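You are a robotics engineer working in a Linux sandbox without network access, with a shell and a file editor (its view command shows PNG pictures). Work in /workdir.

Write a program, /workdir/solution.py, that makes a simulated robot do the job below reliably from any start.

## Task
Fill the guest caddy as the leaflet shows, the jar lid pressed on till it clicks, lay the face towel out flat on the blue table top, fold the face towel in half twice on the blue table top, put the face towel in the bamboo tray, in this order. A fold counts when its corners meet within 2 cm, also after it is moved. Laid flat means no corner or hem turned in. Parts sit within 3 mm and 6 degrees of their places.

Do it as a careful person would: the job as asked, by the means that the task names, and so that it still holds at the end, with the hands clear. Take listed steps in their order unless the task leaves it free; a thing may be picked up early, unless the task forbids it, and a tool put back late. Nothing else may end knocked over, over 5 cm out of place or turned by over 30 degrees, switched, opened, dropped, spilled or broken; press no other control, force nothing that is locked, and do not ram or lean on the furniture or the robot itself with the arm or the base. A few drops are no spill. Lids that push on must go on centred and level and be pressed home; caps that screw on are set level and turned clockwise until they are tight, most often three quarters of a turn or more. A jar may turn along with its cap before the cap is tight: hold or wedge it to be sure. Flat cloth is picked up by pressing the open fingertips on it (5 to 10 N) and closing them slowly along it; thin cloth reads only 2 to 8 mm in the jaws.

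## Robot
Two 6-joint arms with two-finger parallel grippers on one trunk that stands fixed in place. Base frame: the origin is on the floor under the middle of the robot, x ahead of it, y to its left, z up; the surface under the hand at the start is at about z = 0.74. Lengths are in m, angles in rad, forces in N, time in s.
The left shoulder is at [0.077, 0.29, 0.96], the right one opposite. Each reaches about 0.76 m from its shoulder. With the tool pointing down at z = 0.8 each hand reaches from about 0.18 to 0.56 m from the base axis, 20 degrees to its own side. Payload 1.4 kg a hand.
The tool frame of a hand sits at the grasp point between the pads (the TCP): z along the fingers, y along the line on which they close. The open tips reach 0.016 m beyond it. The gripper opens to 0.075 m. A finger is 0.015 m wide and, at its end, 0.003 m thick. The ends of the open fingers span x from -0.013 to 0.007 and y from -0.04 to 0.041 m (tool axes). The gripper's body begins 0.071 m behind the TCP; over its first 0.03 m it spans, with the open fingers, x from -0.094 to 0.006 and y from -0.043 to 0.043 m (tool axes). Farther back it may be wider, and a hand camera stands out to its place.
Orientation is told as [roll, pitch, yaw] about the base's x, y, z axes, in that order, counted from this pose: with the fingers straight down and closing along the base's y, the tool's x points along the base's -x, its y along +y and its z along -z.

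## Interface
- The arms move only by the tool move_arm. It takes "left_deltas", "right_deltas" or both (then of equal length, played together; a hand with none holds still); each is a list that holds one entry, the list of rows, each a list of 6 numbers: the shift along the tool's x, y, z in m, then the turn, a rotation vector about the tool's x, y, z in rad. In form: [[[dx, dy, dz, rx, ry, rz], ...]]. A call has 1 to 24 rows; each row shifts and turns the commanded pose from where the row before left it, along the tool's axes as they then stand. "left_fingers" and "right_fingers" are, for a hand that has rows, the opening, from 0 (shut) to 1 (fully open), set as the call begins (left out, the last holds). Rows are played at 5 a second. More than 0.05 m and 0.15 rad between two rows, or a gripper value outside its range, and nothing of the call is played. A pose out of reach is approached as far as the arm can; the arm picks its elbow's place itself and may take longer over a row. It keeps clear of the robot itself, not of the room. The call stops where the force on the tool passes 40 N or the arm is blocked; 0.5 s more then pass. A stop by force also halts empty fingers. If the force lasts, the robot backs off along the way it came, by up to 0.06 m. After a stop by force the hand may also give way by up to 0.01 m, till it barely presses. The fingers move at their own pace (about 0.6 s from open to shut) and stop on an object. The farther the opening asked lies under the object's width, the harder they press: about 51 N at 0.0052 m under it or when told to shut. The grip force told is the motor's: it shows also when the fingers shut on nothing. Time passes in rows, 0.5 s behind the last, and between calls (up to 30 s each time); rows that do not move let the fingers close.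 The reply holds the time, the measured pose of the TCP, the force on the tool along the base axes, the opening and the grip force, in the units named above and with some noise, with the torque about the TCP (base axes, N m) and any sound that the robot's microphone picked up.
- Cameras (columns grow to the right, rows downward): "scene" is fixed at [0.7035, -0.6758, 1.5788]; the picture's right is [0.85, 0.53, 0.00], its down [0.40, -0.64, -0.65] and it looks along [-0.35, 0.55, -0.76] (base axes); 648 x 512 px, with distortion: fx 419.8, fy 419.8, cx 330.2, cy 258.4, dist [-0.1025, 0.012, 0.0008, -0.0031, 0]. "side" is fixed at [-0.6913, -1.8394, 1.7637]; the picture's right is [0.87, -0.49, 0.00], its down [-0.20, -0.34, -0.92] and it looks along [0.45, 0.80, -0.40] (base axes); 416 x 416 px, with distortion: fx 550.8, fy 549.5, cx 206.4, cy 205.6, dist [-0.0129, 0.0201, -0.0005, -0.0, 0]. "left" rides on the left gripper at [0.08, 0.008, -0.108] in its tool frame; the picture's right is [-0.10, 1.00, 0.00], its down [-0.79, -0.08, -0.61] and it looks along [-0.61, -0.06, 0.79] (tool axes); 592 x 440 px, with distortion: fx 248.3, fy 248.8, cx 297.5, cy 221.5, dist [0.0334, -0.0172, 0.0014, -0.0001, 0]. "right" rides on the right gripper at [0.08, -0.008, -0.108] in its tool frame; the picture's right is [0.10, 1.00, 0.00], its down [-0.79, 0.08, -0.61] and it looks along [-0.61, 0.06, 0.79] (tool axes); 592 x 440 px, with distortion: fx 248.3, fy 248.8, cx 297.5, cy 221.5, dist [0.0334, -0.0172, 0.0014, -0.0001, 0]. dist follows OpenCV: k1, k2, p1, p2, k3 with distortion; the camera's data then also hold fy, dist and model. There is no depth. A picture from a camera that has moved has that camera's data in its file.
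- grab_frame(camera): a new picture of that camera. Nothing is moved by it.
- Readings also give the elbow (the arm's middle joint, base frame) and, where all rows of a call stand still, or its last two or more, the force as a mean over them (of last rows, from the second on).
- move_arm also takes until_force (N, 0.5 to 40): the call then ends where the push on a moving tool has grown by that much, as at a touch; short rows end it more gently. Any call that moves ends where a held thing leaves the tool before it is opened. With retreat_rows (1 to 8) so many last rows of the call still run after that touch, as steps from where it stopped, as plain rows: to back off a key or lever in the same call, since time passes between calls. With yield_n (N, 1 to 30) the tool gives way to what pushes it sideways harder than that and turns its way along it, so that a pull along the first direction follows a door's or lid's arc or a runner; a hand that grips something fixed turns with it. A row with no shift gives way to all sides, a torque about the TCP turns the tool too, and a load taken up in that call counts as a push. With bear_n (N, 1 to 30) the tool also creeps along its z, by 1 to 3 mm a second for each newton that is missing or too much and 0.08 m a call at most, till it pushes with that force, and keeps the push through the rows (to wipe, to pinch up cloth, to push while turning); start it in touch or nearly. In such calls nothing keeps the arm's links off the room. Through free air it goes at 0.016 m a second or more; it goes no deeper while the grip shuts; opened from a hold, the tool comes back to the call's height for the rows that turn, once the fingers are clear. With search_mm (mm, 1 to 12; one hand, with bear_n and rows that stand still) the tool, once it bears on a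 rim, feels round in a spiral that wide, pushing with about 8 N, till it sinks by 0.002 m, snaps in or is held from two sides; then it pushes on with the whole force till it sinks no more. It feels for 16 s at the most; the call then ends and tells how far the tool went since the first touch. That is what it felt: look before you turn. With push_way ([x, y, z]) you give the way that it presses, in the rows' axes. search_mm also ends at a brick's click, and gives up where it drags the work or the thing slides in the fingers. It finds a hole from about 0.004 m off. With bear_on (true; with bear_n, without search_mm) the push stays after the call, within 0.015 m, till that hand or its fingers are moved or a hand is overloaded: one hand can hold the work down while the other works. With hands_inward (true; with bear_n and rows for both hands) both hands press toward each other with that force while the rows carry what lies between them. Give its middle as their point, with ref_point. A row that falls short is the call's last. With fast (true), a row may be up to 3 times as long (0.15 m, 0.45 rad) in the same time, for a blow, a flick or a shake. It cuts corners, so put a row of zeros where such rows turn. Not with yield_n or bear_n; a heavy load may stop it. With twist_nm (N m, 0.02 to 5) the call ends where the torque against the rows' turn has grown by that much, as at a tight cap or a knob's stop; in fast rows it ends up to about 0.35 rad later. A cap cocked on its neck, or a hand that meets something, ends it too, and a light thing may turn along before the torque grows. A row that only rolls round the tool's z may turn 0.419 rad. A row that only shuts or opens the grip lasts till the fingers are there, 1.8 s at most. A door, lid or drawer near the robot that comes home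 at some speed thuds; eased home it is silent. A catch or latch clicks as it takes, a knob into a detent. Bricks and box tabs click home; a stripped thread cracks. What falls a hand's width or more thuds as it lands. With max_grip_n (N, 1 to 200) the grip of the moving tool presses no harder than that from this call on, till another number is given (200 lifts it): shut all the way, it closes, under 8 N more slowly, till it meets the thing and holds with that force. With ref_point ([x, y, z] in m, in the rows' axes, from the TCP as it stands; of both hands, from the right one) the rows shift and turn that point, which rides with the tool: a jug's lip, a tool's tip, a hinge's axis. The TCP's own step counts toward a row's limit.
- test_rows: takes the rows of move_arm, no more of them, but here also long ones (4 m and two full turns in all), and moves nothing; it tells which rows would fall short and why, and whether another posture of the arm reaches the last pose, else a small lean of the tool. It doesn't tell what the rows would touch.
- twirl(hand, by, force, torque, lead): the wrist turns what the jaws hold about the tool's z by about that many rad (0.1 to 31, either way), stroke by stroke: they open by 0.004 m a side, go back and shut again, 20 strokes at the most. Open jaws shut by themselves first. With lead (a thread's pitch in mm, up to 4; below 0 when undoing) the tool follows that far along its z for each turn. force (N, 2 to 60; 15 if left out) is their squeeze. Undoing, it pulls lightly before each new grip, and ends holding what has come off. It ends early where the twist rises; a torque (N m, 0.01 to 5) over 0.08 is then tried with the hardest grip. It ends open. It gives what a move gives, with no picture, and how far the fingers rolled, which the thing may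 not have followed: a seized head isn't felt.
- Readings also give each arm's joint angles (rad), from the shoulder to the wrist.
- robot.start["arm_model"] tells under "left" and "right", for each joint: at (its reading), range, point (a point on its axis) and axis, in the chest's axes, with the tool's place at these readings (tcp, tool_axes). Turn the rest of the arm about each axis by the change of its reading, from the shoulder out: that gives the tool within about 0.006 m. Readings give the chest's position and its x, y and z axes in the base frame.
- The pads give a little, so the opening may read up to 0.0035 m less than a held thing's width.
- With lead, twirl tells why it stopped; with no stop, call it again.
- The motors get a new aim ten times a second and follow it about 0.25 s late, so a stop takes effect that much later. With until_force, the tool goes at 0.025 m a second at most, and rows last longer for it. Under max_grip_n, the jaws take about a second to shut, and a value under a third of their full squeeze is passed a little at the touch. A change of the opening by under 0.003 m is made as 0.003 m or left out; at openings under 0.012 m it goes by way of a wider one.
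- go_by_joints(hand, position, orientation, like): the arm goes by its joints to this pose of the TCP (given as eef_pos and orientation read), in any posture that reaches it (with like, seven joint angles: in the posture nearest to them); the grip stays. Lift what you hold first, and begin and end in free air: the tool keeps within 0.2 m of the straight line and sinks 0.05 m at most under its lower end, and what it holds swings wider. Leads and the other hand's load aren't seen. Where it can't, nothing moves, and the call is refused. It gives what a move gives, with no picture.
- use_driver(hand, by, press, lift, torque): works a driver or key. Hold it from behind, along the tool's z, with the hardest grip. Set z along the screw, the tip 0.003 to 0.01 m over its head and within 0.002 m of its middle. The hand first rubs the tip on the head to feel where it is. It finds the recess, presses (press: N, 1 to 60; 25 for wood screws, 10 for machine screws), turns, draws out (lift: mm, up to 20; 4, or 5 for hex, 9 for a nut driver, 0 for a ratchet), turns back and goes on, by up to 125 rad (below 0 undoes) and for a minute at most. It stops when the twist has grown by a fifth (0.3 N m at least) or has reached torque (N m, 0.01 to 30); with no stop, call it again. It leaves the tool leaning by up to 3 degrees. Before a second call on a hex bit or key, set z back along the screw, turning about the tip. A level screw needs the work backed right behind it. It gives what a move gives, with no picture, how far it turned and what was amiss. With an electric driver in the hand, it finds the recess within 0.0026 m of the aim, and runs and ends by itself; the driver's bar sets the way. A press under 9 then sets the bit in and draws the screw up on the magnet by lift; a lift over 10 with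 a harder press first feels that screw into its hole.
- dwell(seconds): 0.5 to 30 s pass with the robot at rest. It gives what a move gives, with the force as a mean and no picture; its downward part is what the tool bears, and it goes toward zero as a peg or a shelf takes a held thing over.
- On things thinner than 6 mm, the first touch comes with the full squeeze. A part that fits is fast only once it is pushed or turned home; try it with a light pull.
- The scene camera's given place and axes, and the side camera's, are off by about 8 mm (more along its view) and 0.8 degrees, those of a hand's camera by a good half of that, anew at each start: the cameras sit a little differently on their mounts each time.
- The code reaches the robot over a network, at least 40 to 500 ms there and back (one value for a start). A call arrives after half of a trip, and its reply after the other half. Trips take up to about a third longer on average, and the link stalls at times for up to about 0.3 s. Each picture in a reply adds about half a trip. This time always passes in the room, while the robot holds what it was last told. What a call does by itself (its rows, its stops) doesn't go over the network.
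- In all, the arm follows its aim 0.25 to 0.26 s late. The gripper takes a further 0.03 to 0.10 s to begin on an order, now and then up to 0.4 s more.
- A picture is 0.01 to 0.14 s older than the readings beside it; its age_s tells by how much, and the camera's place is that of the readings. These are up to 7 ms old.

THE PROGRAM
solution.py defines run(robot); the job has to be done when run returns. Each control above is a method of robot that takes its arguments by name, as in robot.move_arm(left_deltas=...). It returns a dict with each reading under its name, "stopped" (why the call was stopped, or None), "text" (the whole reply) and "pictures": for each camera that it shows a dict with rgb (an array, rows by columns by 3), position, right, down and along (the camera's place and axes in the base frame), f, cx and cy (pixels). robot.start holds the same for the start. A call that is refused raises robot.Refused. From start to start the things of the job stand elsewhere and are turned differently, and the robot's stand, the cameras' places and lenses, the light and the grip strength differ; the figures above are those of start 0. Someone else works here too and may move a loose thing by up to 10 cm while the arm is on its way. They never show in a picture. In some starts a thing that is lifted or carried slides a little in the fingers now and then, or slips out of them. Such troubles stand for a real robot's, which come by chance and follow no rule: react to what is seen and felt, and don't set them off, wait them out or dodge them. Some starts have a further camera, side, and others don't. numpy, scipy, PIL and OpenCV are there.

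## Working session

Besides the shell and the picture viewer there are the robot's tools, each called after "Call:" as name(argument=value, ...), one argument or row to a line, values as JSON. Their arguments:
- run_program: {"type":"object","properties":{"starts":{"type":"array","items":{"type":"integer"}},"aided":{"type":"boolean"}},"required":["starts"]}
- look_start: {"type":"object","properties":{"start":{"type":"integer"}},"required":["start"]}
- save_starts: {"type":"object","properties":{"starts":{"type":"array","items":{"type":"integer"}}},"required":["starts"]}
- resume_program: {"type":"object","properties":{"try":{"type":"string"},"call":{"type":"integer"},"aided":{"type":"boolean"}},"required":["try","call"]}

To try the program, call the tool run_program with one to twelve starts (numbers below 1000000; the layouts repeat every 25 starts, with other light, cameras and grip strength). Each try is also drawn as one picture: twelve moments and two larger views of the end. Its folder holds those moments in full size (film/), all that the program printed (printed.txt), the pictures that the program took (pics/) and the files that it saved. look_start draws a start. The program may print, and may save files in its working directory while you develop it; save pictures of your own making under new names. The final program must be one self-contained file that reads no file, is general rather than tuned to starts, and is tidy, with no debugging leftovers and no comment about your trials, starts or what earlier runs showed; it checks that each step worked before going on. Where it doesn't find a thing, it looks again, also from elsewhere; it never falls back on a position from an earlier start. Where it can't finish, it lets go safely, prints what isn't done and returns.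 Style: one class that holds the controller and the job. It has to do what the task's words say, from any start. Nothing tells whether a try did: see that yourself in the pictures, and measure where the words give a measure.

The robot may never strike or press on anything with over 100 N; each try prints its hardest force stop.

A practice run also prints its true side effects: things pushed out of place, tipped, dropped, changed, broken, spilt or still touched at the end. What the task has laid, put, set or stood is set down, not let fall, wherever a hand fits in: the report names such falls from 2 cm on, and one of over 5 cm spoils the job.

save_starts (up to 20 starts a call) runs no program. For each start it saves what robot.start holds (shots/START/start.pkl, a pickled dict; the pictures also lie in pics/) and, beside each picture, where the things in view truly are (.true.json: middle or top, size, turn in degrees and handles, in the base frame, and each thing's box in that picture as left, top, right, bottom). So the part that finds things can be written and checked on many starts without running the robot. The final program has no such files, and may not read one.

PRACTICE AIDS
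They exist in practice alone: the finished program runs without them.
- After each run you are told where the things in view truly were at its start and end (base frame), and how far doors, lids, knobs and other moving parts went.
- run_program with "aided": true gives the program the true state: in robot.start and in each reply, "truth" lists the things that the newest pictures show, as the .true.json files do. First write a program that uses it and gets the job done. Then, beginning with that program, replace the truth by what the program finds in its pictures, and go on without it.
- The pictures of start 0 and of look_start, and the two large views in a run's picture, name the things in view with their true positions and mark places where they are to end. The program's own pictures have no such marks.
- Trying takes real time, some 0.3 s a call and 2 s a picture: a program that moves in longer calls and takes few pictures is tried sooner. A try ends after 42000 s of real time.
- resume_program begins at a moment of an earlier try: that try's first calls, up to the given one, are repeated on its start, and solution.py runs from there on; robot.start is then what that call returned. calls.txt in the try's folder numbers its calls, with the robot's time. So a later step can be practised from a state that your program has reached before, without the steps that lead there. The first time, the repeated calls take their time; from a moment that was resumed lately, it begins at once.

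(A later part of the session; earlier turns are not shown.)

View /workdir/view/a.png

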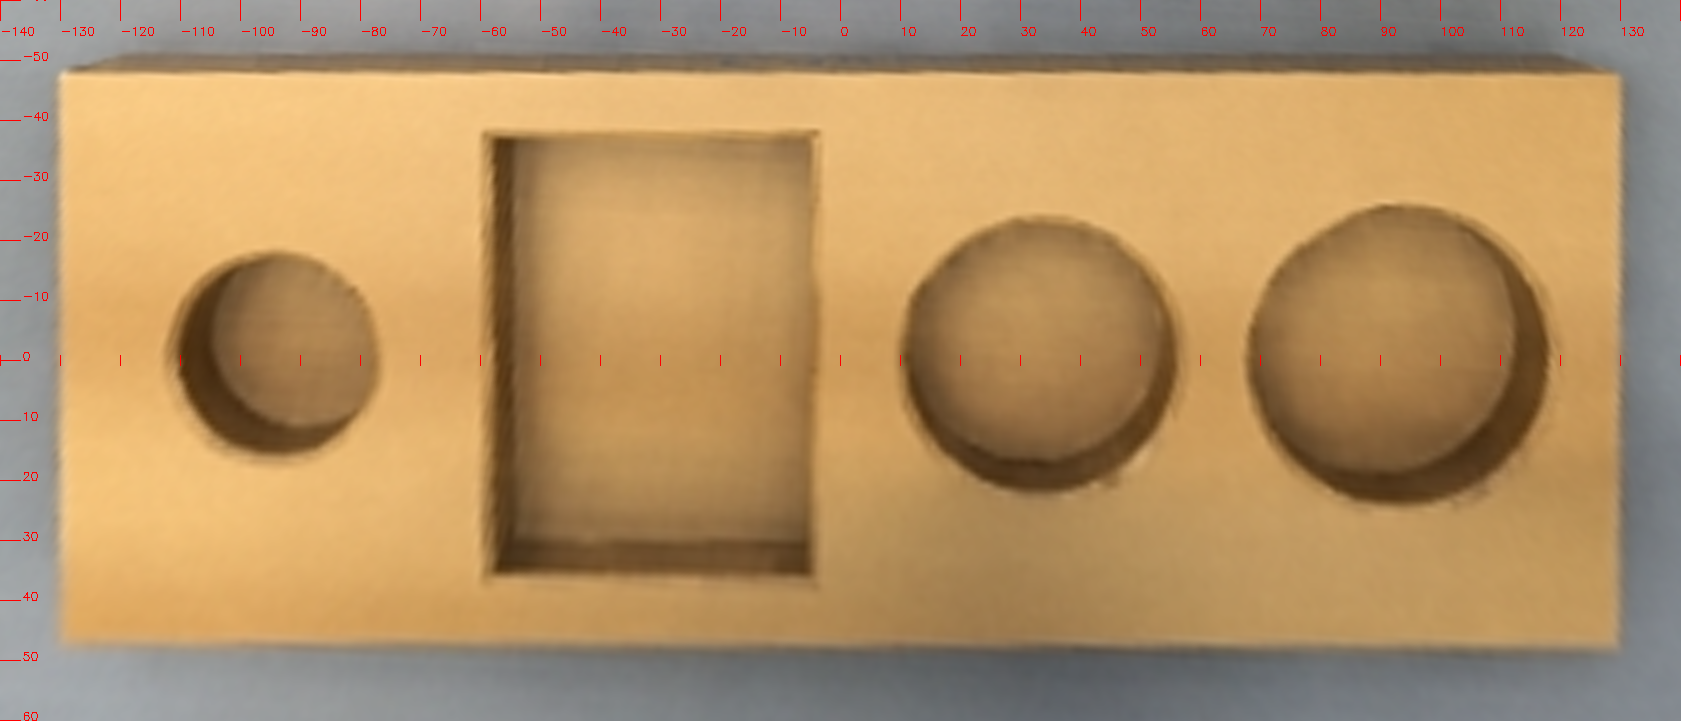

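```bash
cd /workdir; python3 - <<'E'
import sys; sys.path.insert(0,'dev')
from ld import *; from cam import *; from montage import montage
ims=[]
names=['soap dish','guest soap','balm jar','jar lid','lotion bottle','tooth mug']
for s in (0,3,4,5,6,7,8):
    d=load(s); p=d['pictures']['left']; tr={t['name']:t for t in json.load(open(f'shots/{s}/pics/000_left.true.json'))['things']}
    for n in names:
        if n in tr:
            b=tr[n]['box']; c=((b[0]+b[2])/2,(b[1]+b[3])/2)
            ims.append(cv2.resize(cv2.getRectSubPix(bgr(p),(100,76),c),None,fx=3,fy=3,interpolation=cv2.INTER_CUBIC))
        else: ims.append(np.zeros((228,300,3),np.uint8))
montage(ims,6,'view/a.png')
E
```

```text
(no output)
```

View /workdir/view/a.png

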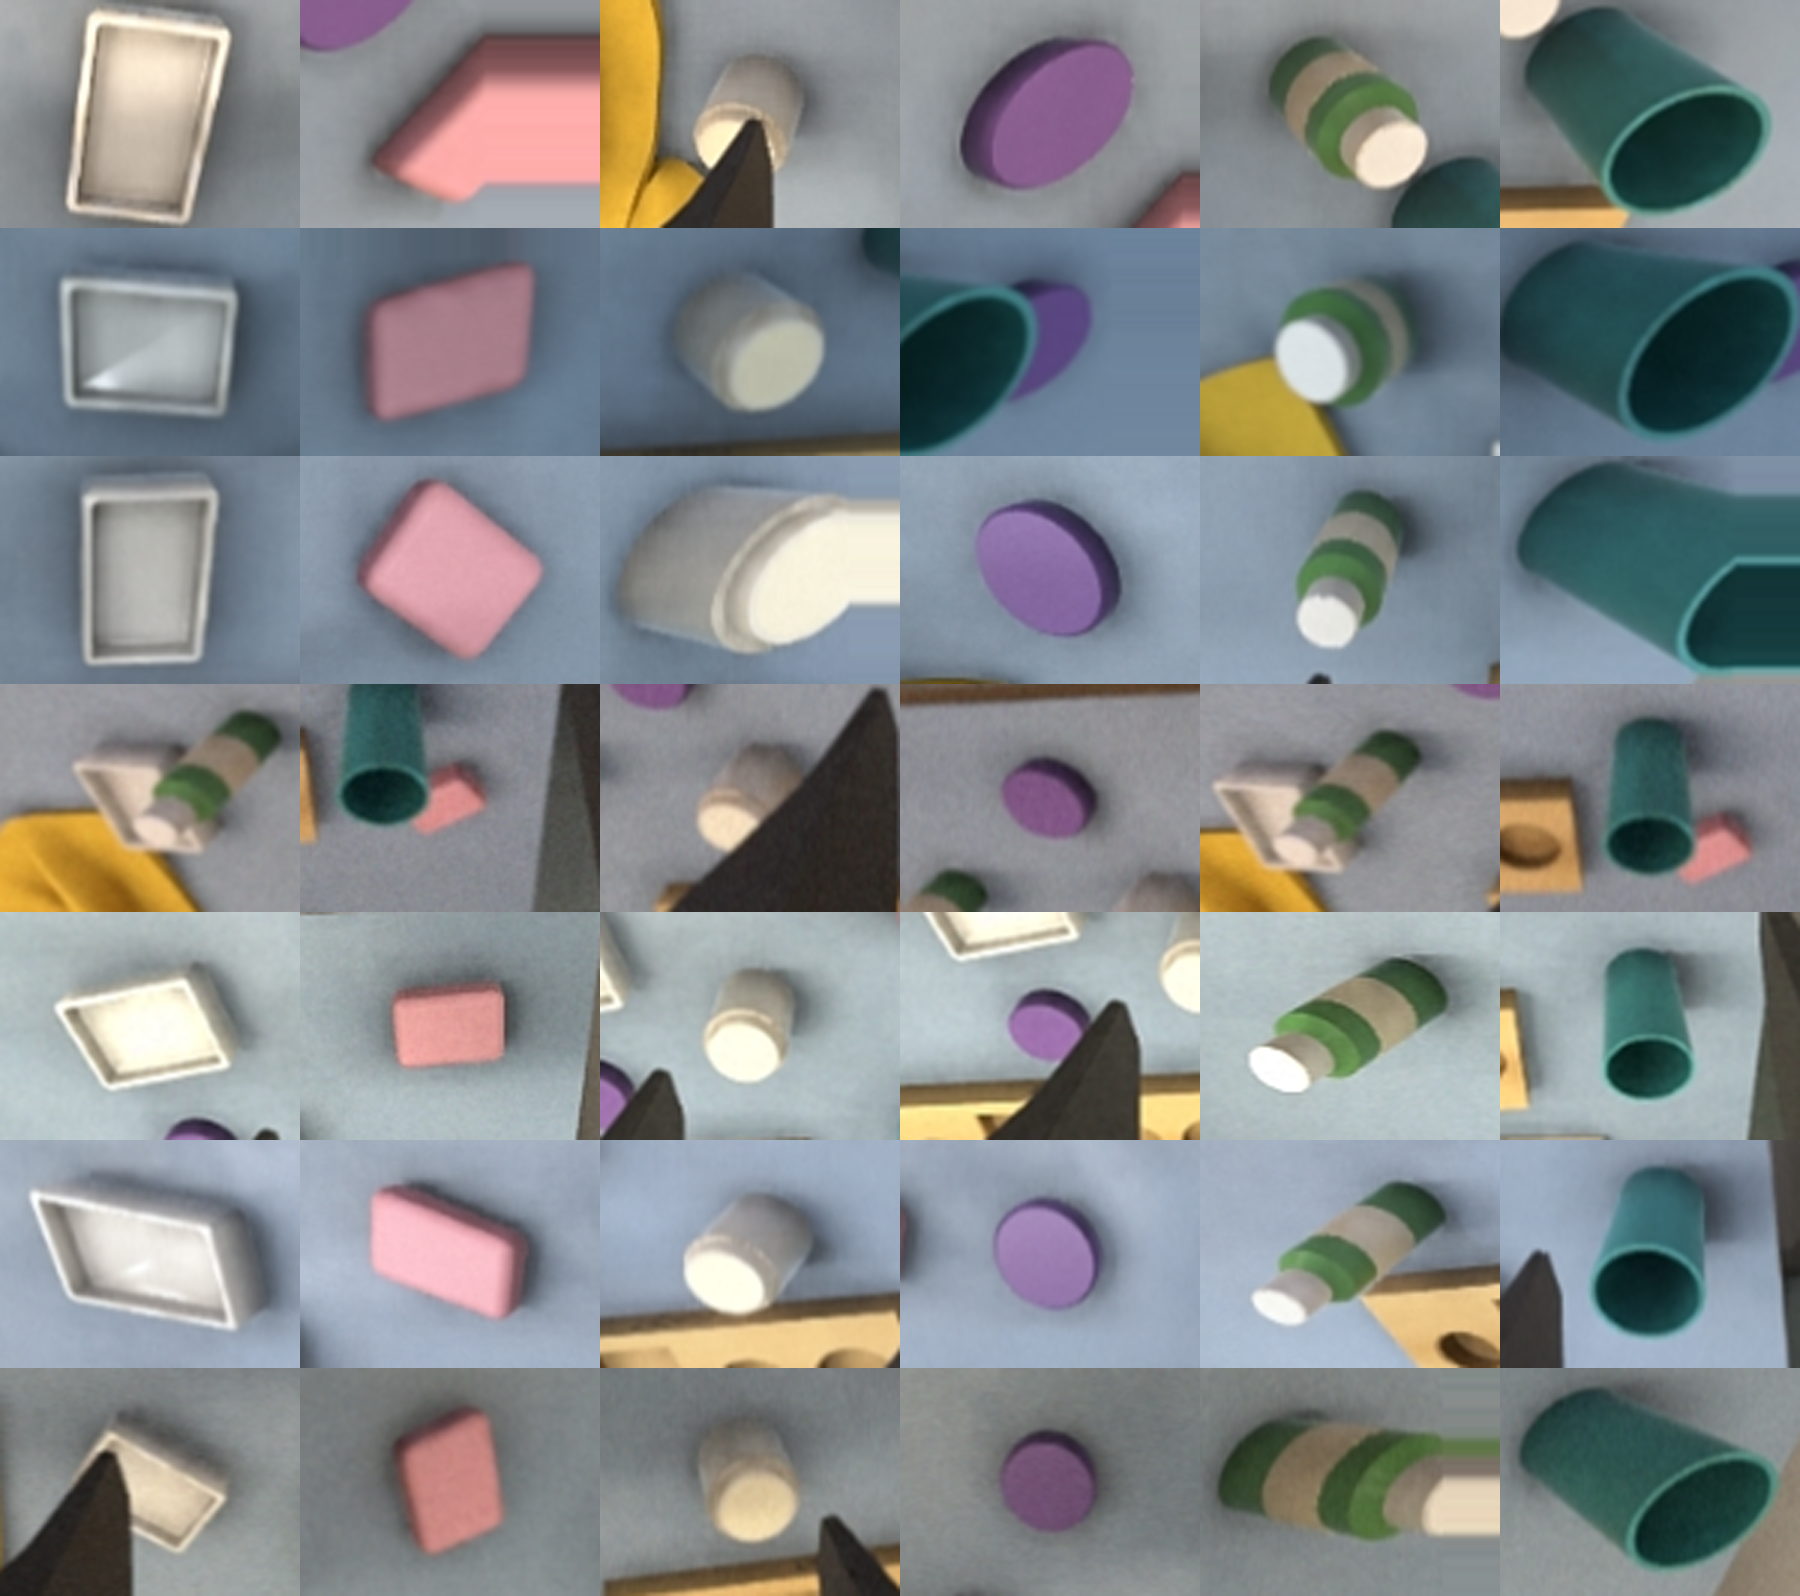

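```bash
cd /workdir; cat > dev/colstat.py <<'E'
import sys; sys.path.insert(0,'dev')
from ld import *; from cam import *
from collections import defaultdict
D=defaultdict(list); TB=[]
for s in range(40):
    d=load(s)
    for c in ('left','right','scene'):
        p=d['pictures'][c]; im=cv2.GaussianBlur(p['rgb'].astype(np.float32),(0,0),1)+4
        G=np.array([[x,y,0.74] for x in np.arange(0.34,0.56,0.01) for y in np.arange(-0.3,0.4,0.01)])
        uv=project(p,G).round().astype(int); h,w=im.shape[:2]
        ok=(uv[:,0]>=0)&(uv[:,0]<w)&(uv[:,1]>=0)&(uv[:,1]<(h if c=='scene' else 185))
        px=im[uv[ok,1],uv[ok,0]]
        lc=np.log(px[:,2]/px[:,0]); px=px[px.sum(1)>150]; lc=np.log(px[:,2]/px[:,0]); a,b=np.percentile(lc,[55,90]); tb=np.median(px[(lc>=a)&(lc<=b)],0)
        TB.append(np.r_[np.log(tb[0]/tb[1]),np.log(tb[2]/tb[1]),tb[1]])
        n=np.log(im/tb); F=np.dstack([n[...,0]-n[...,1],n[...,2]-n[...,1],n[...,1]])
        tp=np.log(px/tb); D['table'].extend(np.c_[tp[:,0]-tp[:,1],tp[:,2]-tp[:,1],tp[:,1]][np.abs(lc-np.log(tb[2]/tb[0]))<0.25][::10])
        if c!='scene': D['finger'].append(F[290,190]); D['finger'].append(F[280,390])
        for t in json.load(open(f'shots/{s}/pics/000_{c}.true.json'))['things']:
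            if 'box' not in t: continue
            b=t['box']; cx,cy=(b[0]+b[2])//2,(b[1]+b[3])//2
            if not(8<cx<w-8 and 8<cy<(h-8 if c=='scene' else 185)): continue
            r=max(1,min(b[2]-b[0],b[3]-b[1])//5)
            P=F[cy-r:cy+r+1,cx-r:cx+r+1].reshape(-1,3)
            if t['name']=='lotion bottle': P=P[np.argsort(P[:,0])[:max(1,len(P)//5)]]
            if len(P): D[t['name']].append(np.median(P,0))
np.set_printoptions(precision=2,suppress=True)
print('table abs',np.percentile(TB,[0,5,50,95,100],axis=0).T)
for n,v in D.items(): print(n,len(v),*np.percentile(np.array(v),[3,15,50,85,97],axis=0).T)
img=np.full((900,1200,3),255,np.uint8); cols=np.random.RandomState(1).randint(0,220,(20,3))
for k,(n,v) in enumerate(D.items()):
    for a in v: cv2.circle(img,(int(700+a[0]*400),int(200-a[1]*330)),3,cols[k].tolist(),-1)
    cv2.putText(img,n,(10,20+20*k),0,0.6,cols[k].tolist(),2)
cv2.imwrite('view/a.png',img)
E
python3 dev/colstat.py
```

```text
Traceback (most recent call last):
  File "/workdir/dev/colstat.py", line 13, in <module>
    lc=np.log(px[:,2]/px[:,0]); px=px[px.sum(1)>150]; lc=np.log(px[:,2]/px[:,0]); a,b=np.percentile(lc,[55,90]); tb=np.median(px[(lc>=a)&(lc<=b)],0)
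                                                                                      ~~~~~~~~~~~~~^^^^^^^^^^^^
IndexError: index -1 is out of bounds for axis 0 with size 0
```

View /workdir/view/a.png

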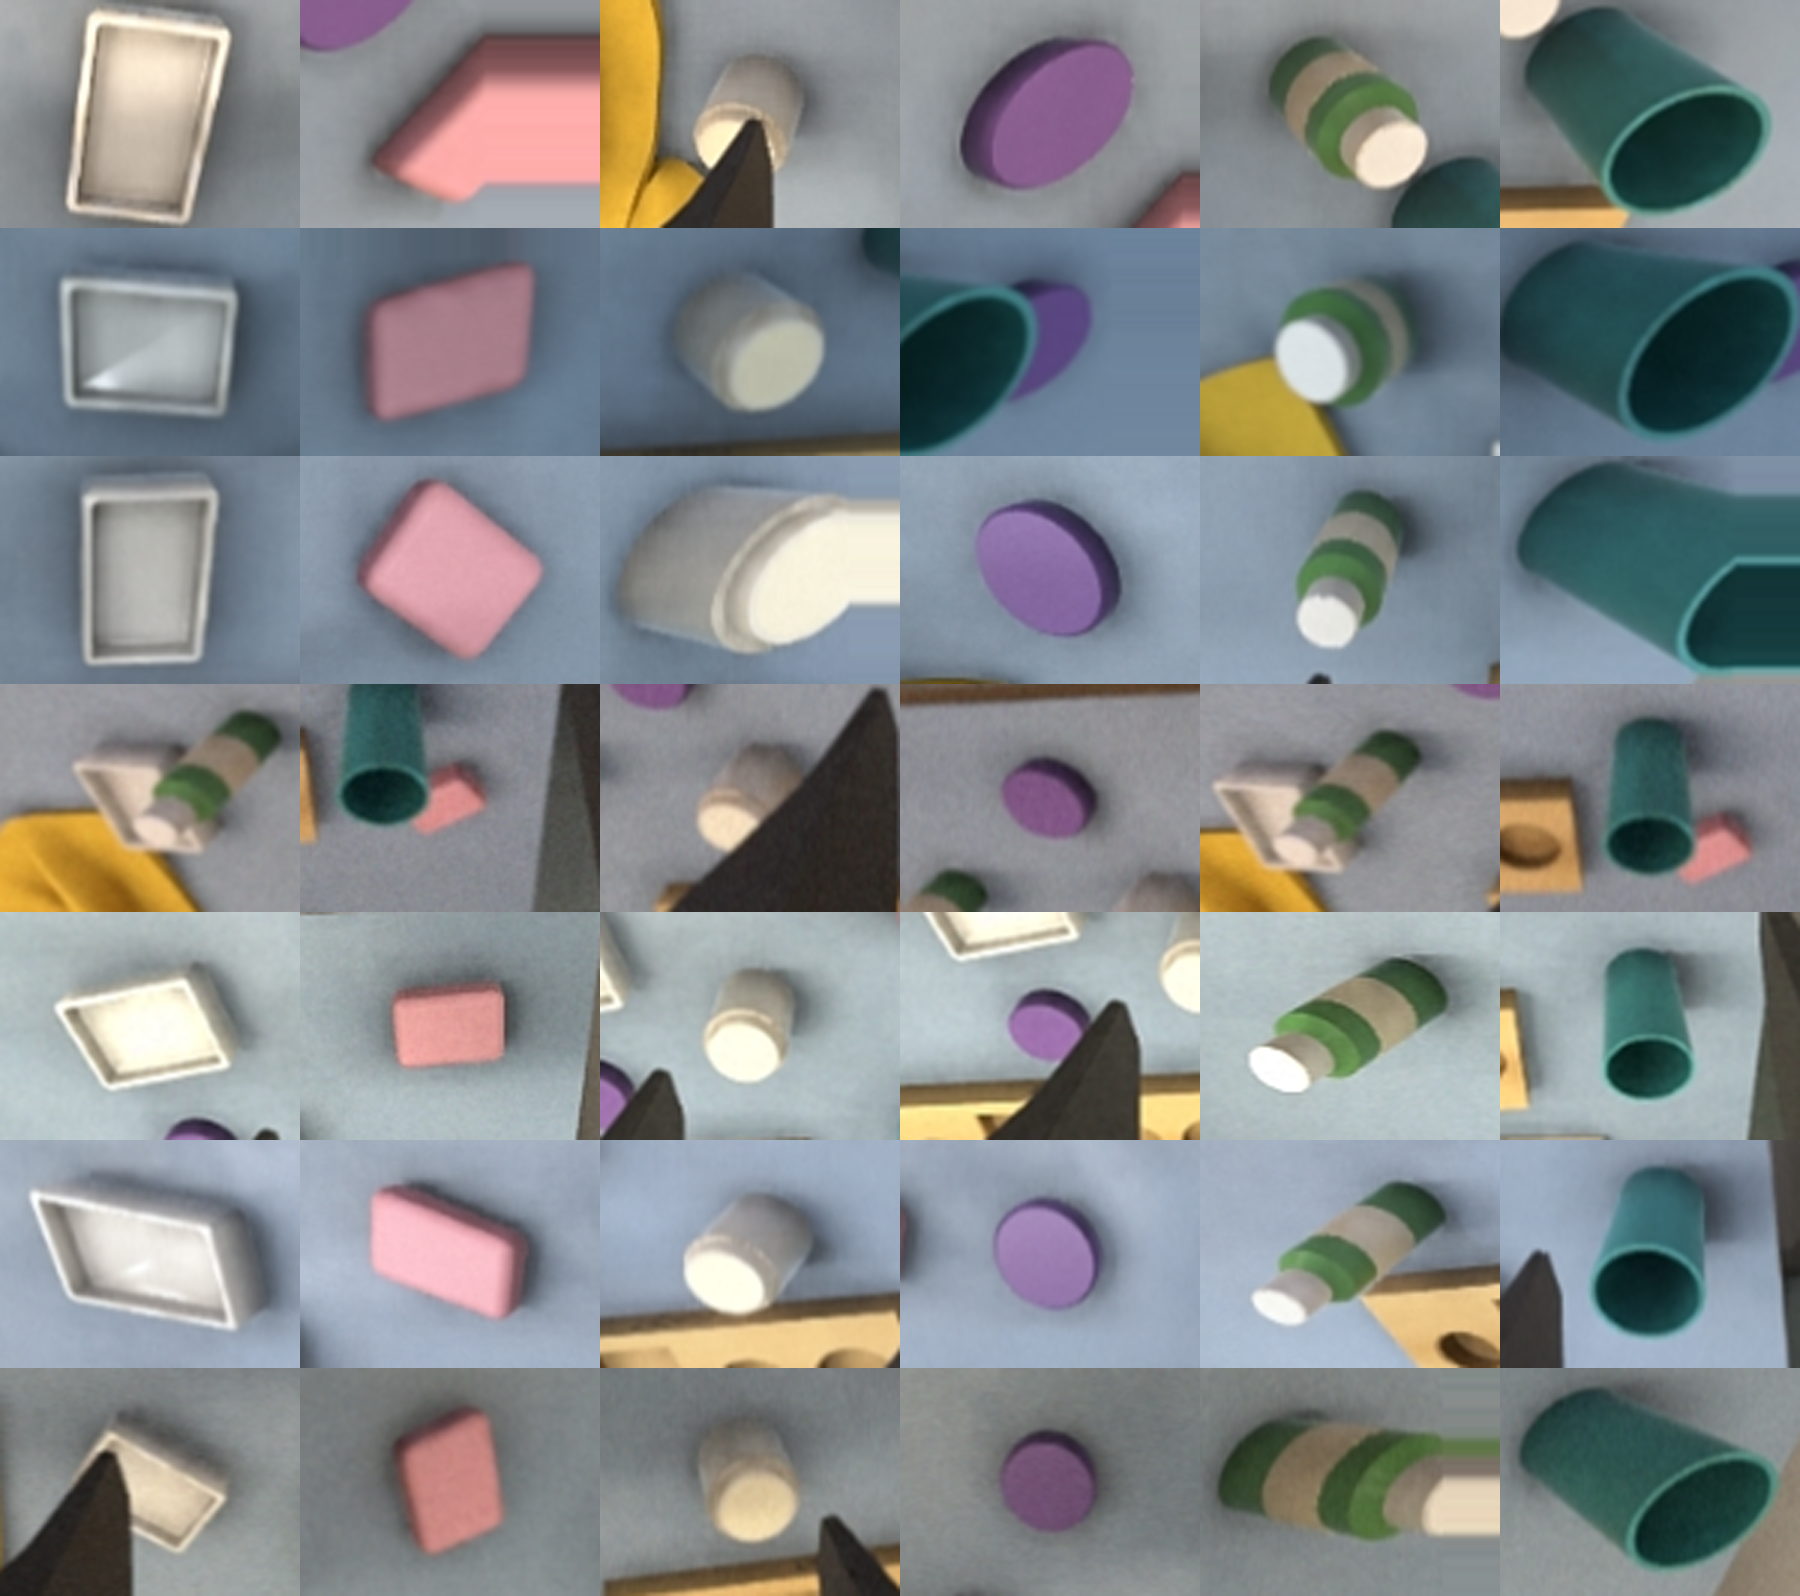

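```bash
cd /workdir; sed -i 's/        px=im\[uv\[ok,1\],uv\[ok,0\]\]/        px=im[uv[ok,1],uv[ok,0]]\n        if len(px)<60: continue/' dev/colstat.py; python3 dev/colstat.py
```

```text
table abs [[ -0.23  -0.13  -0.06  -0.01   0.04]
 [  0.     0.01   0.07   0.13   0.16]
 [ 98.78 117.34 148.73 177.08 189.3 ]]
table 6239 [-0.02 -0.01  0.    0.03  0.12] [-0.12 -0.03 -0.    0.01  0.02] [-0.63 -0.21 -0.01  0.08  0.2 ]
finger 144 [0.08 0.1  0.12 0.15 0.18] [-0.19 -0.15 -0.12 -0.08 -0.03] [-1.38 -1.25 -1.12 -0.99 -0.88]
tooth mug 58 [-0.94 -0.58 -0.54 -0.48 -0.15] [-0.14 -0.11 -0.09 -0.07 -0.06] [-1.37 -1.23 -0.53 -0.42 -0.34]
soap dish 83 [0.09 0.1  0.11 0.12 0.13] [-0.14 -0.14 -0.13 -0.11 -0.1 ] [0.12 0.24 0.32 0.38 0.47]
lotion bottle 76 [-0.29 -0.28 -0.25 -0.21 -0.05] [-0.6  -0.58 -0.54 -0.5  -0.38] [-0.65 -0.51 -0.36 -0.14  0.02]
guest soap 72 [0.37 0.41 0.43 0.44 0.45] [-0.06 -0.05 -0.04 -0.01 -0.  ] [-0.27 -0.13 -0.01  0.12  0.19]
jar lid 83 [0.29 0.33 0.38 0.4  0.41] [0.24 0.3  0.38 0.41 0.43] [-0.69 -0.63 -0.54 -0.39 -0.27]
face towel 55 [0.24 0.3  0.32 0.33 0.34] [-1.2  -1.18 -1.15 -1.13 -0.55] [-0.56 -0.17  0.01  0.1   0.18]
bamboo tray 67 [0.27 0.28 0.3  0.31 0.32] [-0.55 -0.53 -0.5  -0.46 -0.43] [-0.11  0.05  0.11  0.19  0.24]
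balm jar 72 [0.09 0.12 0.14 0.15 0.16] [-0.22 -0.21 -0.18 -0.16 -0.14] [-0.19 -0.05  0.13  0.38  0.52]
guest caddy 41 [0.21 0.26 0.3  0.31 0.32] [-0.55 -0.54 -0.52 -0.41 -0.34] [-0.65 -0.26 -0.08 -0.01  0.02]
leaflet 14 [0.1  0.11 0.13 0.15 0.16] [-0.19 -0.19 -0.16 -0.12 -0.1 ] [-1.08 -0.88  0.04  0.14  0.19]
```

```bash
cd /workdir; cat > dev/v0.py <<'E'
import sys; sys.path.insert(0,'/workdir/dev')
from ld import *; from base import *
def intr(p): return np.array([p['f'],p['fy'],p['cx'],p['cy'],*p['dist']],float)
def proj(k,q):
    x=q[...,0]/q[...,2]; y=q[...,1]/q[...,2]; r2=x*x+y*y; rad=1+r2*(k[4]+r2*k[5])
    return np.stack([k[0]*(x*rad+2*k[6]*x*y+k[7]*(r2+2*x*x))+k[2],k[1]*(y*rad+k[6]*(r2+2*y*y)+2*k[7]*x*y)+k[3]],-1)
def samp(img,uv):
    uv=uv.astype(np.float32); sh=uv.shape[:-1]; u=uv.reshape(-1,sh[-1],2)
    o=cv2.remap(img,u[...,0],u[...,1],cv2.INTER_LINEAR,borderMode=cv2.BORDER_REPLICATE)
    return o.reshape(sh+img.shape[2:])
def rect(cx,cy,hx,hy,z,step=0.004):
    P=[];N=[]
    for ax,sg in((0,1),(0,-1),(1,1),(1,-1)):
        h=(hy,hx)[ax]; t=np.linspace(-h+0.003,h-0.003,int(2*h/step))
        p=np.zeros((len(t),3)); p[:,ax]=sg*(hx,hy)[ax]; p[:,1-ax]=t; n=np.zeros_like(p); n[:,ax]=sg
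        P.append(p+[cx,cy,z]);N.append(n)
    return np.vstack(P),np.vstack(N)
def circ(cx,cy,r,z,n=36):
    a=np.arange(n)*2*np.pi/n; N=np.c_[np.cos(a),np.sin(a),0*a]; return N*r+[cx,cy,z],N
def caddy_model():
    parts=[rect(0,0,0.048,0.13,0.022),circ(0,-0.0945,0.0167,0.0205,28),rect(0,-0.0315,0.0367,0.0267,0.0205),circ(0,0.0335,0.0226,0.0205),circ(0,0.0935,0.0247,0.0205)]
    return np.vstack([p[0] for p in parts]),np.vstack([p[1]*(1 if i==0 else -1) for i,p in enumerate(parts)]),np.concatenate([[i]*len(p[0]) for i,p in enumerate(parts)])
def normals(k,R,t,P,N):
    T=np.cross([0,0,1.],N); uv=proj(k,P@R.T+t); d=proj(k,(P+1e-4*T)@R.T+t)-uv; o=proj(k,(P+1e-4*N)@R.T+t)-uv
    n=np.c_[d[:,1],-d[:,0]]; n/=np.linalg.norm(n,axis=1)[:,None]; n*=np.sign((n*o).sum(1))[:,None]
    return uv,n
def search(F,uv,n,reach):
    s=np.arange(-reach-1,reach+1.01,0.5); tg=np.c_[-n[:,1],n[:,0]]
    pr=sum(samp(F,uv[:,None]+s[None,:,None]*n[:,None]+a*tg[:,None]) for a in(-1,0,1))/3
    g=pr[:,:-2]-pr[:,2:]; s=s[1:-1]
    g=cv2.GaussianBlur(g,(5,1),0.8,borderType=cv2.BORDER_REPLICATE)
    i=np.argmax((g*(1-0.3*(s/reach)**2))[:,1:-1],1)+1; r=np.arange(len(i))
    a,b,c=g[r,i-1],g[r,i],g[r,i+1]; off=s[i]+0.5*np.clip(0.5*(a-c)/np.minimum(a-2*b+c,-1e-9),-1,1)
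    return off,b
def fit_caddy(p,centre,show=None):
    k=intr(p); im=p['rgb'].astype(np.float32); Rc=np.array([p['right'],p['down'],p['along']]); Rc=Rot.from_matrix(Rc).as_matrix()
    R=Rc.copy(); t=Rc@(np.array(centre)-p['position'])
    P,N,G=caddy_model()
    L=np.log(cv2.GaussianBlur(im,(0,0),1.0)+4); O=np.clip(L[...,0]-L[...,2],-0.2,0.5)
    dark=cv2.dilate((cv2.GaussianBlur(im,(0,0),1).max(2)<75).astype(np.uint8),np.ones((7,7),np.uint8)); dark[:180]=0
    uv,n=normals(k,R,t,P,N); m=G==0
    best=None; Ob=cv2.GaussianBlur(O,(0,0),2); c=uv[m].mean(0)
    sh=np.array([[a,b] for a in range(-36,37,3) for b in range(-36,37,3)])
    for a in np.radians(np.arange(-6,7,2)):
        Q=np.array([[np.cos(a),-np.sin(a)],[np.sin(a),np.cos(a)]]); u=(uv[m]-c)@Q.T+c
        U=u[None]+sh[:,None]
        sc=(samp(Ob,U-4*n[m])-samp(Ob,U+4*n[m])).mean(1); i=sc.argmax()
        if best is None or sc[i]>best[0]: best=(sc[i],(uv-c)@Q.T+c+sh[i])
    F=im[...,0]-0.3*im[...,2]
    tgt=best[1]; w=(G==0)*1.0
    for it,reach in enumerate([None,8,5,3,2,2,2]):
        uv,n=normals(k,R,t,P,N)
        if reach:
            off,g=search(O*100 if reach>6 else F,uv,n,reach); tgt=uv+off[:,None]*n
            ins=(uv[:,0]>3)&(uv[:,0]<588)&(uv[:,1]>3)&(uv[:,1]<436)
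            w=np.clip(g/15,0,1)*ins*(samp(dark,uv[None])[0]==0)
            if reach>4: w=w*(G==0)
            else:
                cam=-R.T@t; far=((cam-P)[:,:2]*N[:,:2]).sum(1)/(cam[2]-0.022)>0.12
                w=w*((G==0)|far)
        for j in range(4):
            q=P@R.T+t; u=proj(k,q); r=((tgt-u)*n).sum(1)
            J=np.zeros((len(P),6))
            for a in range(6):
                d=np.zeros(6); d[a]=1e-5
                J[:,a]=((proj(k,q+np.cross(d[:3],q-t)+d[3:])-u)*n).sum(1)/1e-5
            ww=w/(1+(r/(0.15*(reach or 100)+0.1))**2)
            H=J.T@(J*ww[:,None])+np.diag([30]*3+[100]*3); d=np.linalg.solve(H,J.T@(ww*r))
            R=rv(d[:3])@R; t=t+d[3:]
    if show:
        o=cv2.resize(bgr(p),None,fx=3,fy=3,interpolation=cv2.INTER_CUBIC)
        for a,b in zip(u,ww): cv2.circle(o,tuple(((a+0.5)*3-0.5).round().astype(int).tolist()),1,(0,255,0) if b>0.3 else (0,0,255),-1)
        cv2.imwrite(show,o[:750])
    return dict(R=R,C=-R.T@t+centre,Rn=Rc,rms=np.sqrt((ww*r*r).sum()/ww.sum()),n=ww.sum(),H=H,r=r,w=ww,t=t)
if __name__=='__main__':
    np.set_printoptions(precision=2,suppress=True,linewidth=200)
    out={}
    for s,cen in((0,[0.48,0.24,0.74]),(8,[0.48,0.19,0.74]),(17,[0.43,0.24,0.74]),(13,[0.53,0.24,0.74])):
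        D=ld(f'004_start{s}'); out[s]=[]
        for i,e in enumerate(D['log']):
            if e['cam']!='left': continue
            f=fit_caddy(e['pic'],np.array(cen),'view/a.png' if (s,i)==(0,9) else None)
            E=f['R'].T@f['Rn']; rd=e['read']; Rt=rpy(rd['left_orientation']); tcp=E@(np.array(rd['left_eef_pos'])-e['pic']['position'])+f['C']
            print(s,i,'%.2f %3d'%(f['rms'],f['n']),'dC',(f['C']-e['pic']['position'])*1000,'rot',np.degrees(unrv(E)),'rot tool',np.degrees(Rt.T@unrv(E)),'dTCP',(tcp-rd['left_eef_pos'])*1000,np.array(rd['left_joint angles'])[IDX])
            out[s].append((e,f))
        out[s]=(D['start'],out[s])
    pickle.dump(out,open('dev/fits.pkl','wb'))
E
python3 dev/v0.py
```

```text
0 5 0.15 223 dC [-10.48  -3.5    3.99] rot [-1.47 -2.62  2.58] rot tool [ 0.96 -2.64 -2.79] dTCP [-6.06 -1.23  8.81] [0.16 0.3  1.52 1.14 1.59 0.15]
0 6 0.17 215 dC [-9.86 -5.01  3.38] rot [-0.73 -2.8   2.65] rot tool [ 0.68 -2.78 -2.68] dTCP [-4.45 -2.42  7.59] [0.13 0.77 0.94 1.41 1.58 0.13]
0 7 0.17 218 dC [-9.52 -4.86  3.91] rot [-0.67 -2.77  2.64] rot tool [ 0.65 -2.75 -2.66] dTCP [-4.17 -2.23  8.03] [0.13 0.85 0.98 1.3  1.58 0.13]
0 8 0.42 100 dC [18.79 -2.14 16.55] rot [-1.5   3.75  2.57] rot tool [ 0.83  3.72 -2.9 ] dTCP [13.34  0.11 10.08] [0.15 0.48 1.62 0.79 1.6  0.14]
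0 9 0.34 126 dC [-1.75 -7.27  7.29] rot [-1.23 -1.73  3.  ] rot tool [ 1.11 -0.98 -3.37] dTCP [-1.48 -4.02  9.28] [0.17 0.49 1.59 0.85 1.72 0.66]
0 10 0.14 175 dC [-4.55 -6.08  7.4 ] rot [-0.83 -3.03  2.55] rot tool [ 2.67 -1.   -2.87] dTCP [-2.63 -4.86  9.46] [0.11 0.64 1.35 1.09 1.67 1.09]
0 11 0.43  97 dC [19.86 -2.64 17.03] rot [-1.29  3.93  2.68] rot tool [ 0.58  3.97 -2.86] dTCP [13.87  0.02 10.25] [0.14 0.49 1.63 0.79 1.62 0.15]
0 12 0.23 165 dC [-9.27 -1.88  5.49] rot [-1.1  -1.82  2.48] rot tool [-0.49 -2.12 -2.44] dTCP [-4.23  0.4   9.4 ] [ 0.12  0.49  1.63  0.8   1.49 -0.36]
0 13 0.14 169 dC [-13.81   2.1    4.19] rot [-1.14 -2.92  2.95] rot tool [-2.14 -2.54 -2.74] dTCP [-4.75  2.71  8.28] [ 0.17  0.66  1.32  1.08  1.49 -0.81]
0 14 0.42  98 dC [19.04 -3.48 16.62] rot [-1.49  3.86  2.23] rot tool [ 0.98  3.82 -2.55] dTCP [13.27 -1.97 10.13] [0.15 0.48 1.64 0.79 1.59 0.14]
0 15 0.41 100 dC [18.74 -9.23 13.18] rot [-1.34  3.14  3.09] rot tool [ 0.51  3.95 -2.3 ] dTCP [12.68 -5.77  7.04] [0.35 0.59 1.48 0.93 1.93 0.36]
0 16 0.42  97 dC [18.75 -3.22 15.86] rot [-1.29  3.69  2.57] rot tool [ 0.62  3.72 -2.76] dTCP [13.13 -0.74  9.49] [0.15 0.49 1.63 0.8  1.62 0.15]
0 17 0.43  99 dC [ 9.31  3.38 12.75] rot [-1.51  2.12  1.85] rot tool [ 0.99  1.43 -2.68] dTCP [7.55 4.55 9.96] [-0.07  0.48  1.66  0.77  1.27 -0.06]
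0 18 0.42  99 dC [ 9.02 -2.84 12.86] rot [-1.51  1.69  2.51] rot tool [ 0.88  1.66 -2.81] dTCP [ 6.76 -0.68 10.04] [0.15 0.48 1.65 0.78 1.59 0.14]
0 19 0.14 210 dC [-11.04  -5.56   4.24] rot [-2.35 -2.29  1.91] rot tool [ 0.83 -2.31 -2.89] dTCP [-9.13 -2.96  9.7 ] [ 0.27 -0.35  2.37  0.53  1.72  0.22]
0 20 0.42  97 dC [20.01 -4.59 17.59] rot [-1.36  3.95  2.4 ] rot tool [ 0.68  3.97 -2.64] dTCP [14.22 -2.35 10.64] [0.16 0.45 1.65 0.78 1.62 0.15]
0 21 0.23  63 dC [ 44.52 -25.39 -21.83] rot [-1.59 -1.6   2.53] rot tool [ 0.89 -1.57 -2.86] dTCP [ 47.09 -22.99 -18.7 ] [ 0.16 -0.08  2.3   0.67  1.62  0.16]
0 22 0.14 174 dC [-10.2   -4.51   4.53] rot [-0.83 -2.8   2.58] rot tool [ 0.22 -2.77 -2.73] dTCP [-5.87 -0.97  9.76] [-0.1   0.12  2.12  0.67  1.55 -0.1 ]
8 7 0.13 233 dC [ 8.01  3.53 -5.18] rot [ 1.55 -0.02 -1.92] rot tool [-1.16 -0.    2.18] dTCP [ 7.74  2.7  -5.39] [0.3  0.34 1.46 1.16 1.62 0.28]
8 8 0.16 221 dC [ 7.08  1.47 -7.36] rot [ 1.25 -0.26 -2.36] rot tool [-1.23 -0.28  2.38] dTCP [ 7.28  0.46 -7.14] [0.24 0.83 0.84 1.45 1.58 0.24]
8 9 0.16 219 dC [ 6.57  1.08 -6.57] rot [ 1.32 -0.07 -2.37] rot tool [-1.29 -0.09  2.38] dTCP [ 6.41  0.22 -6.63] [0.23 0.91 0.88 1.35 1.58 0.24]
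8 10 0.17 221 dC [ 8.57  2.99 -5.46] rot [ 1.76  0.24 -1.86] rot tool [-1.28  0.24  2.22] dTCP [ 7.96  2.28 -6.12] [0.27 0.54 1.55 0.83 1.63 0.26]
8 11 0.25  93 dC [-6.11 22.93 22.34] rot [ 0.91  2.07 -2.55] rot tool [-1.09  1.43  2.9 ] dTCP [-7.38 20.03 19.53] [0.29 0.54 1.52 0.89 1.74 0.78]
8 12 0.15 170 dC [-0.35  5.17 -8.81] rot [ 1.76  0.17 -2.34] rot tool [-0.85 -1.36  2.46] dTCP [ 2.31  5.77 -6.76] [0.22 0.68 1.28 1.13 1.67 1.21]
8 13 0.16 223 dC [ 8.76  3.25 -5.41] rot [ 1.84  0.28 -1.73] rot tool [-1.39  0.23  2.11] dTCP [ 8.19  2.95 -6.06] [0.27 0.53 1.56 0.83 1.65 0.27]
8 14 0.18 179 dC [ 9.06 -2.83 -4.66] rot [ 1.57 -0.12 -2.  ] rot tool [-0.93  0.64  2.28] dTCP [ 7.3  -3.42 -6.01] [ 0.24  0.53  1.57  0.82  1.51 -0.24]
8 15 0.14 151 dC [ 6.31 -5.5  -4.79] rot [ 1.1  -0.66 -1.86] rot tool [-0.95  0.54  1.98] dTCP [ 4.88 -5.01 -5.81] [ 0.28  0.7   1.25  1.1   1.51 -0.71]
8 16 0.15 219 dC [ 8.25  1.67 -5.42] rot [ 1.73  0.21 -2.16] rot tool [-1.19  0.22  2.5 ] dTCP [ 7.62  0.48 -6.04] [0.27 0.53 1.57 0.82 1.63 0.26]
8 17 0.15 225 dC [ 8.79  4.98 -4.7 ] rot [ 2.02  0.37 -1.94] rot tool [-1.46 -0.33  2.4 ] dTCP [ 9.07  4.37 -4.52] [0.46 0.69 1.33 1.03 1.94 0.48]
8 18 0.16 222 dC [ 8.14  1.69 -5.49] rot [ 1.86  0.18 -2.06] rot tool [-1.33  0.15  2.44] dTCP [ 7.62  0.85 -6.03] [0.28 0.53 1.56 0.82 1.64 0.27]
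8 19 0.16 222 dC [ 8.63 -0.74 -5.97] rot [ 1.53 -0.13 -1.8 ] rot tool [-1.08  0.48  2.05] dTCP [ 7.6  -1.71 -6.78] [0.06 0.5  1.66 0.74 1.29 0.06]
8 20 0.16 221 dC [ 8.81  3.06 -5.05] rot [ 1.72  0.1  -1.8 ] rot tool [-1.18  0.13  2.18] dTCP [ 8.37  2.28 -5.51] [0.27 0.5  1.58 0.81 1.63 0.26]
8 21 0.12 236 dC [10.6   4.47 -2.23] rot [ 2.47  0.02 -1.39] rot tool [-1.29  0.02  2.53] dTCP [10.39  3.38 -2.62] [ 0.49 -0.24  2.29  0.56  1.84  0.41]
8 22 0.16 221 dC [ 8.13  1.62 -4.65] rot [ 1.87  0.01 -2.  ] rot tool [-1.28 -0.01  2.42] dTCP [ 7.87  0.68 -4.89] [0.28 0.49 1.59 0.81 1.65 0.28]
8 23 0.13 109 dC [ 9.61  2.38 -3.95] rot [ 0.54  0.59 -2.06] rot tool [-0.    0.56  2.14] dTCP [ 8.48 -0.55 -5.09] [-0.38 -0.23  2.44  0.69  1.49 -0.37]
8 24 0.12 188 dC [ 8.84  3.25 -4.51] rot [ 0.58  0.49 -1.89] rot tool [-0.08  0.5   1.97] dTCP [ 7.8   0.69 -5.5 ] [-0.24  0.17  2.06  0.67  1.51 -0.23]
17 5 0.37 120 dC [41.6   0.28 16.39] rot [-1.43  7.98  2.18] rot tool [ 1.07  7.94 -2.5 ] dTCP [28.26  1.29  3.9 ] [0.19 0.11 1.75 1.09 1.59 0.18]
17 6 0.17 219 dC [ 0.1  -6.61 -0.42] rot [-0.34  0.55  2.5 ] rot tool [ 0.3   0.57 -2.5 ] dTCP [-0.69 -3.74 -1.17] [0.15 0.53 1.35 1.25 1.58 0.15]
17 7 0.18 215 dC [ 0.72 -5.93  0.57] rot [-0.35  0.85  2.54] rot tool [ 0.31  0.86 -2.54] dTCP [-0.65 -3.04 -0.58] [0.14 0.62 1.38 1.13 1.58 0.15]
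17 8 0.16 222 dC [ 2.3  -4.58  0.72] rot [-1.01  1.04  2.55] rot tool [ 0.39  1.03 -2.72] dTCP [ 1.04 -1.59 -1.  ] [0.17 0.31 1.87 0.73 1.6  0.16]
17 9 0.38 108 dC [28.99 -3.17  9.33] rot [-0.96  6.27  2.6 ] rot tool [-2.73  5.94 -2.05] dTCP [17.2  -0.61 -1.19] [0.2  0.31 1.85 0.77 1.72 0.68]
17 10 0.15 182 dC [ 4.42 -2.28 -0.99] rot [-0.54 -0.08  2.41] rot tool [ 0.11  0.4  -2.44] dTCP [ 1.56 -0.92 -1.59] [0.12 0.45 1.65 0.99 1.67 1.11]
17 11 0.16 220 dC [ 1.54 -4.45 -0.19] rot [-0.88  1.14  2.7 ] rot tool [ 0.23  1.18 -2.81] dTCP [-0.01 -1.04 -2.14] [0.17 0.31 1.87 0.73 1.62 0.17]
17 12 0.38 107 dC [19.86 -2.54  6.99] rot [-1.02  6.54  2.21] rot tool [ 3.37  5.28 -3.08] dTCP [11.63 -0.98 -1.44] [ 0.14  0.31  1.88  0.72  1.49 -0.35]
17 13 0.15 169 dC [-7.33 -2.53 -1.8 ] rot [-0.36  0.64  2.86] rot tool [ 0.41  0.05 -2.93] dTCP [-4.45 -0.91 -1.8 ] [ 0.19  0.47  1.63  0.97  1.49 -0.79]
17 14 0.40 118 dC [9.3  1.61 2.81] rot [-1.97  2.99  1.2 ] rot tool [ 1.69  2.95 -1.64] dTCP [ 4.84  0.6  -2.01] [0.18 0.31 1.88 0.72 1.6  0.15]
17 15 0.16 223 dC [ 1.98 -3.97 -2.34] rot [-0.68  0.23  2.53] rot tool [ 0.02  0.96 -2.45] dTCP [ 0.58 -0.42 -3.03] [0.4  0.43 1.74 0.85 1.93 0.41]
17 16 0.16 223 dC [ 1.1  -5.63 -0.22] rot [-0.79  1.19  2.42] rot tool [ 0.2   1.21 -2.53] dTCP [-0.5  -2.57 -2.25] [0.17 0.31 1.88 0.72 1.62 0.17]
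17 17 0.15 225 dC [ 0.83 -6.1   2.31] rot [-1.18  1.74  2.21] rot tool [ 0.57  0.96 -2.84] dTCP [-0.11 -3.8  -0.01] [-0.07  0.3   1.91  0.69  1.26 -0.07]
17 18 0.16 219 dC [ 1.51 -5.14 -0.17] rot [-1.01  1.23  2.49] rot tool [ 0.4   1.2  -2.67] dTCP [-0.02 -2.27 -2.19] [0.17 0.3  1.9  0.7  1.6  0.16]
17 19 0.15 224 dC [ 1.01 -3.42 -1.01] rot [-1.59  1.07  1.83] rot tool [ 0.25  1.05 -2.42] dTCP [ 0.41 -0.61 -3.17] [ 0.37 -0.56  2.49  0.63  1.77  0.3 ]
17 20 0.16 222 dC [ 0.63 -5.49 -0.51] rot [-0.85  0.8   2.44] rot tool [ 0.2   0.8  -2.57] dTCP [-0.3  -2.36 -1.86] [0.17 0.28 1.9  0.7  1.62 0.17]
17 21 0.14 171 dC [ 1.87 -6.52  0.02] rot [-1.23  1.09  2.46] rot tool [ 0.57  1.12 -2.68] dTCP [ 0.46 -3.96 -1.82] [-0.02 -0.22  2.42  0.68  1.57 -0.01]
13 3 0.13 230 dC [-2.02 -5.12 -3.98] rot [ 3.1  -1.68  1.34] rot tool [-3.32 -1.66 -0.64] dTCP [ 0.68  2.03 -1.27] [0.14 0.49 1.24 1.2  1.59 0.14]
13 4 0.15 228 dC [-1.94 -8.6  -3.51] rot [ 3.13 -1.52  1.31] rot tool [-3.36 -1.52 -0.47] dTCP [ 0.37 -1.66 -0.96] [0.14 0.66 1.31 0.92 1.6  0.14]
13 5 0.13 217 dC [-0.83 -7.09 -7.44] rot [ 3.5  -1.89  1.38] rot tool [-2.46 -3.34 -0.74] dTCP [ 0.77  0.25 -1.42] [0.16 0.69 1.28 0.96 1.72 0.64]
13 6 0.15 182 dC [ -1.55  -8.87 -10.37] rot [ 4.12 -1.38  0.53] rot tool [-1.16 -4.21 -0.36] dTCP [ 0.04 -1.51 -3.49] [0.1  0.89 0.92 1.28 1.67 1.09]
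13 7 0.16 223 dC [-1.48 -7.35 -4.05] rot [ 3.47 -1.38  1.61] rot tool [-3.74 -1.41 -0.8 ] dTCP [ 0.64  0.79 -1.64] [0.13 0.68 1.33 0.91 1.61 0.14]
13 8 0.16 197 dC [-2.58 -8.79 -0.32] rot [ 3.33 -1.16  1.32] rot tool [-3.7   0.55 -0.46] dTCP [ 0.37 -1.68 -1.51] [ 0.11  0.68  1.32  0.92  1.48 -0.37]
13 9 0.15 171 dC [-4.54 -7.39  2.69] rot [ 3.29 -1.69  1.11] rot tool [-3.32  1.83 -0.71] dTCP [-0.12 -0.78 -0.32] [ 0.15  0.9   0.89  1.27  1.49 -0.83]
13 10 0.15 225 dC [-1.78 -8.71 -4.06] rot [ 3.29 -1.39  1.13] rot tool [-3.47 -1.36 -0.36] dTCP [ 0.41 -1.72 -1.84] [0.14 0.68 1.34 0.9  1.59 0.12]
13 11 0.14 230 dC [-2.05 -7.7  -5.49] rot [ 3.15 -2.77  0.94] rot tool [-3.29 -2.62 -0.9 ] dTCP [ 1.33 -1.61  1.11] [0.32 0.79 1.15 1.05 1.93 0.33]
13 12 0.14 230 dC [-2.15 -9.14 -4.24] rot [ 3.81 -1.43  1.48] rot tool [-4.04 -1.43 -0.6 ] dTCP [ 0.06 -0.74 -1.81] [0.14 0.68 1.32 0.92 1.62 0.14]
13 13 0.15 224 dC [-1.41 -8.69 -2.6 ] rot [ 3.56 -0.17  1.46] rot tool [-3.81 -0.34 -0.48] dTCP [-0.31 -1.07 -4.39] [-0.06  0.68  1.35  0.88  1.27 -0.05]
13 14 0.16 224 dC [-1.54 -7.48 -4.1 ] rot [ 3.28 -1.38  1.47] rot tool [-3.54 -1.36 -0.66] dTCP [ 0.64  0.11 -1.87] [0.13 0.67 1.35 0.88 1.6  0.13]
13 15 0.11 240 dC [ 0.74 -4.24 -0.98] rot [ 2.05 -1.5   2.41] rot tool [-3.06 -1.48 -0.86] dTCP [2.07 2.71 2.2 ] [ 0.24 -0.14  2.23  0.48  1.7   0.19]
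13 16 0.15 227 dC [-2.2  -8.82 -3.73] rot [ 3.23 -1.52  1.33] rot tool [-3.46 -1.54 -0.46] dTCP [ 0.08 -1.68 -1.09] [0.14 0.65 1.34 0.9  1.61 0.14]
13 17 0.16 154 dC [-0.   -9.67 -1.2 ] rot [ 3.7  -1.21  1.88] rot tool [-4.03 -1.22 -0.97] dTCP [ 1.86 -0.74  0.9 ] [0.12 0.09 2.14 0.68 1.61 0.12]
13 18 0.17 127 dC [ 0.55 -3.01  0.37] rot [3.18 0.4  1.23] rot tool [-3.38  0.38 -0.42] dTCP [ 0.01  3.99 -0.51] [-0.33  0.02  2.22  0.67  1.5  -0.31]
```

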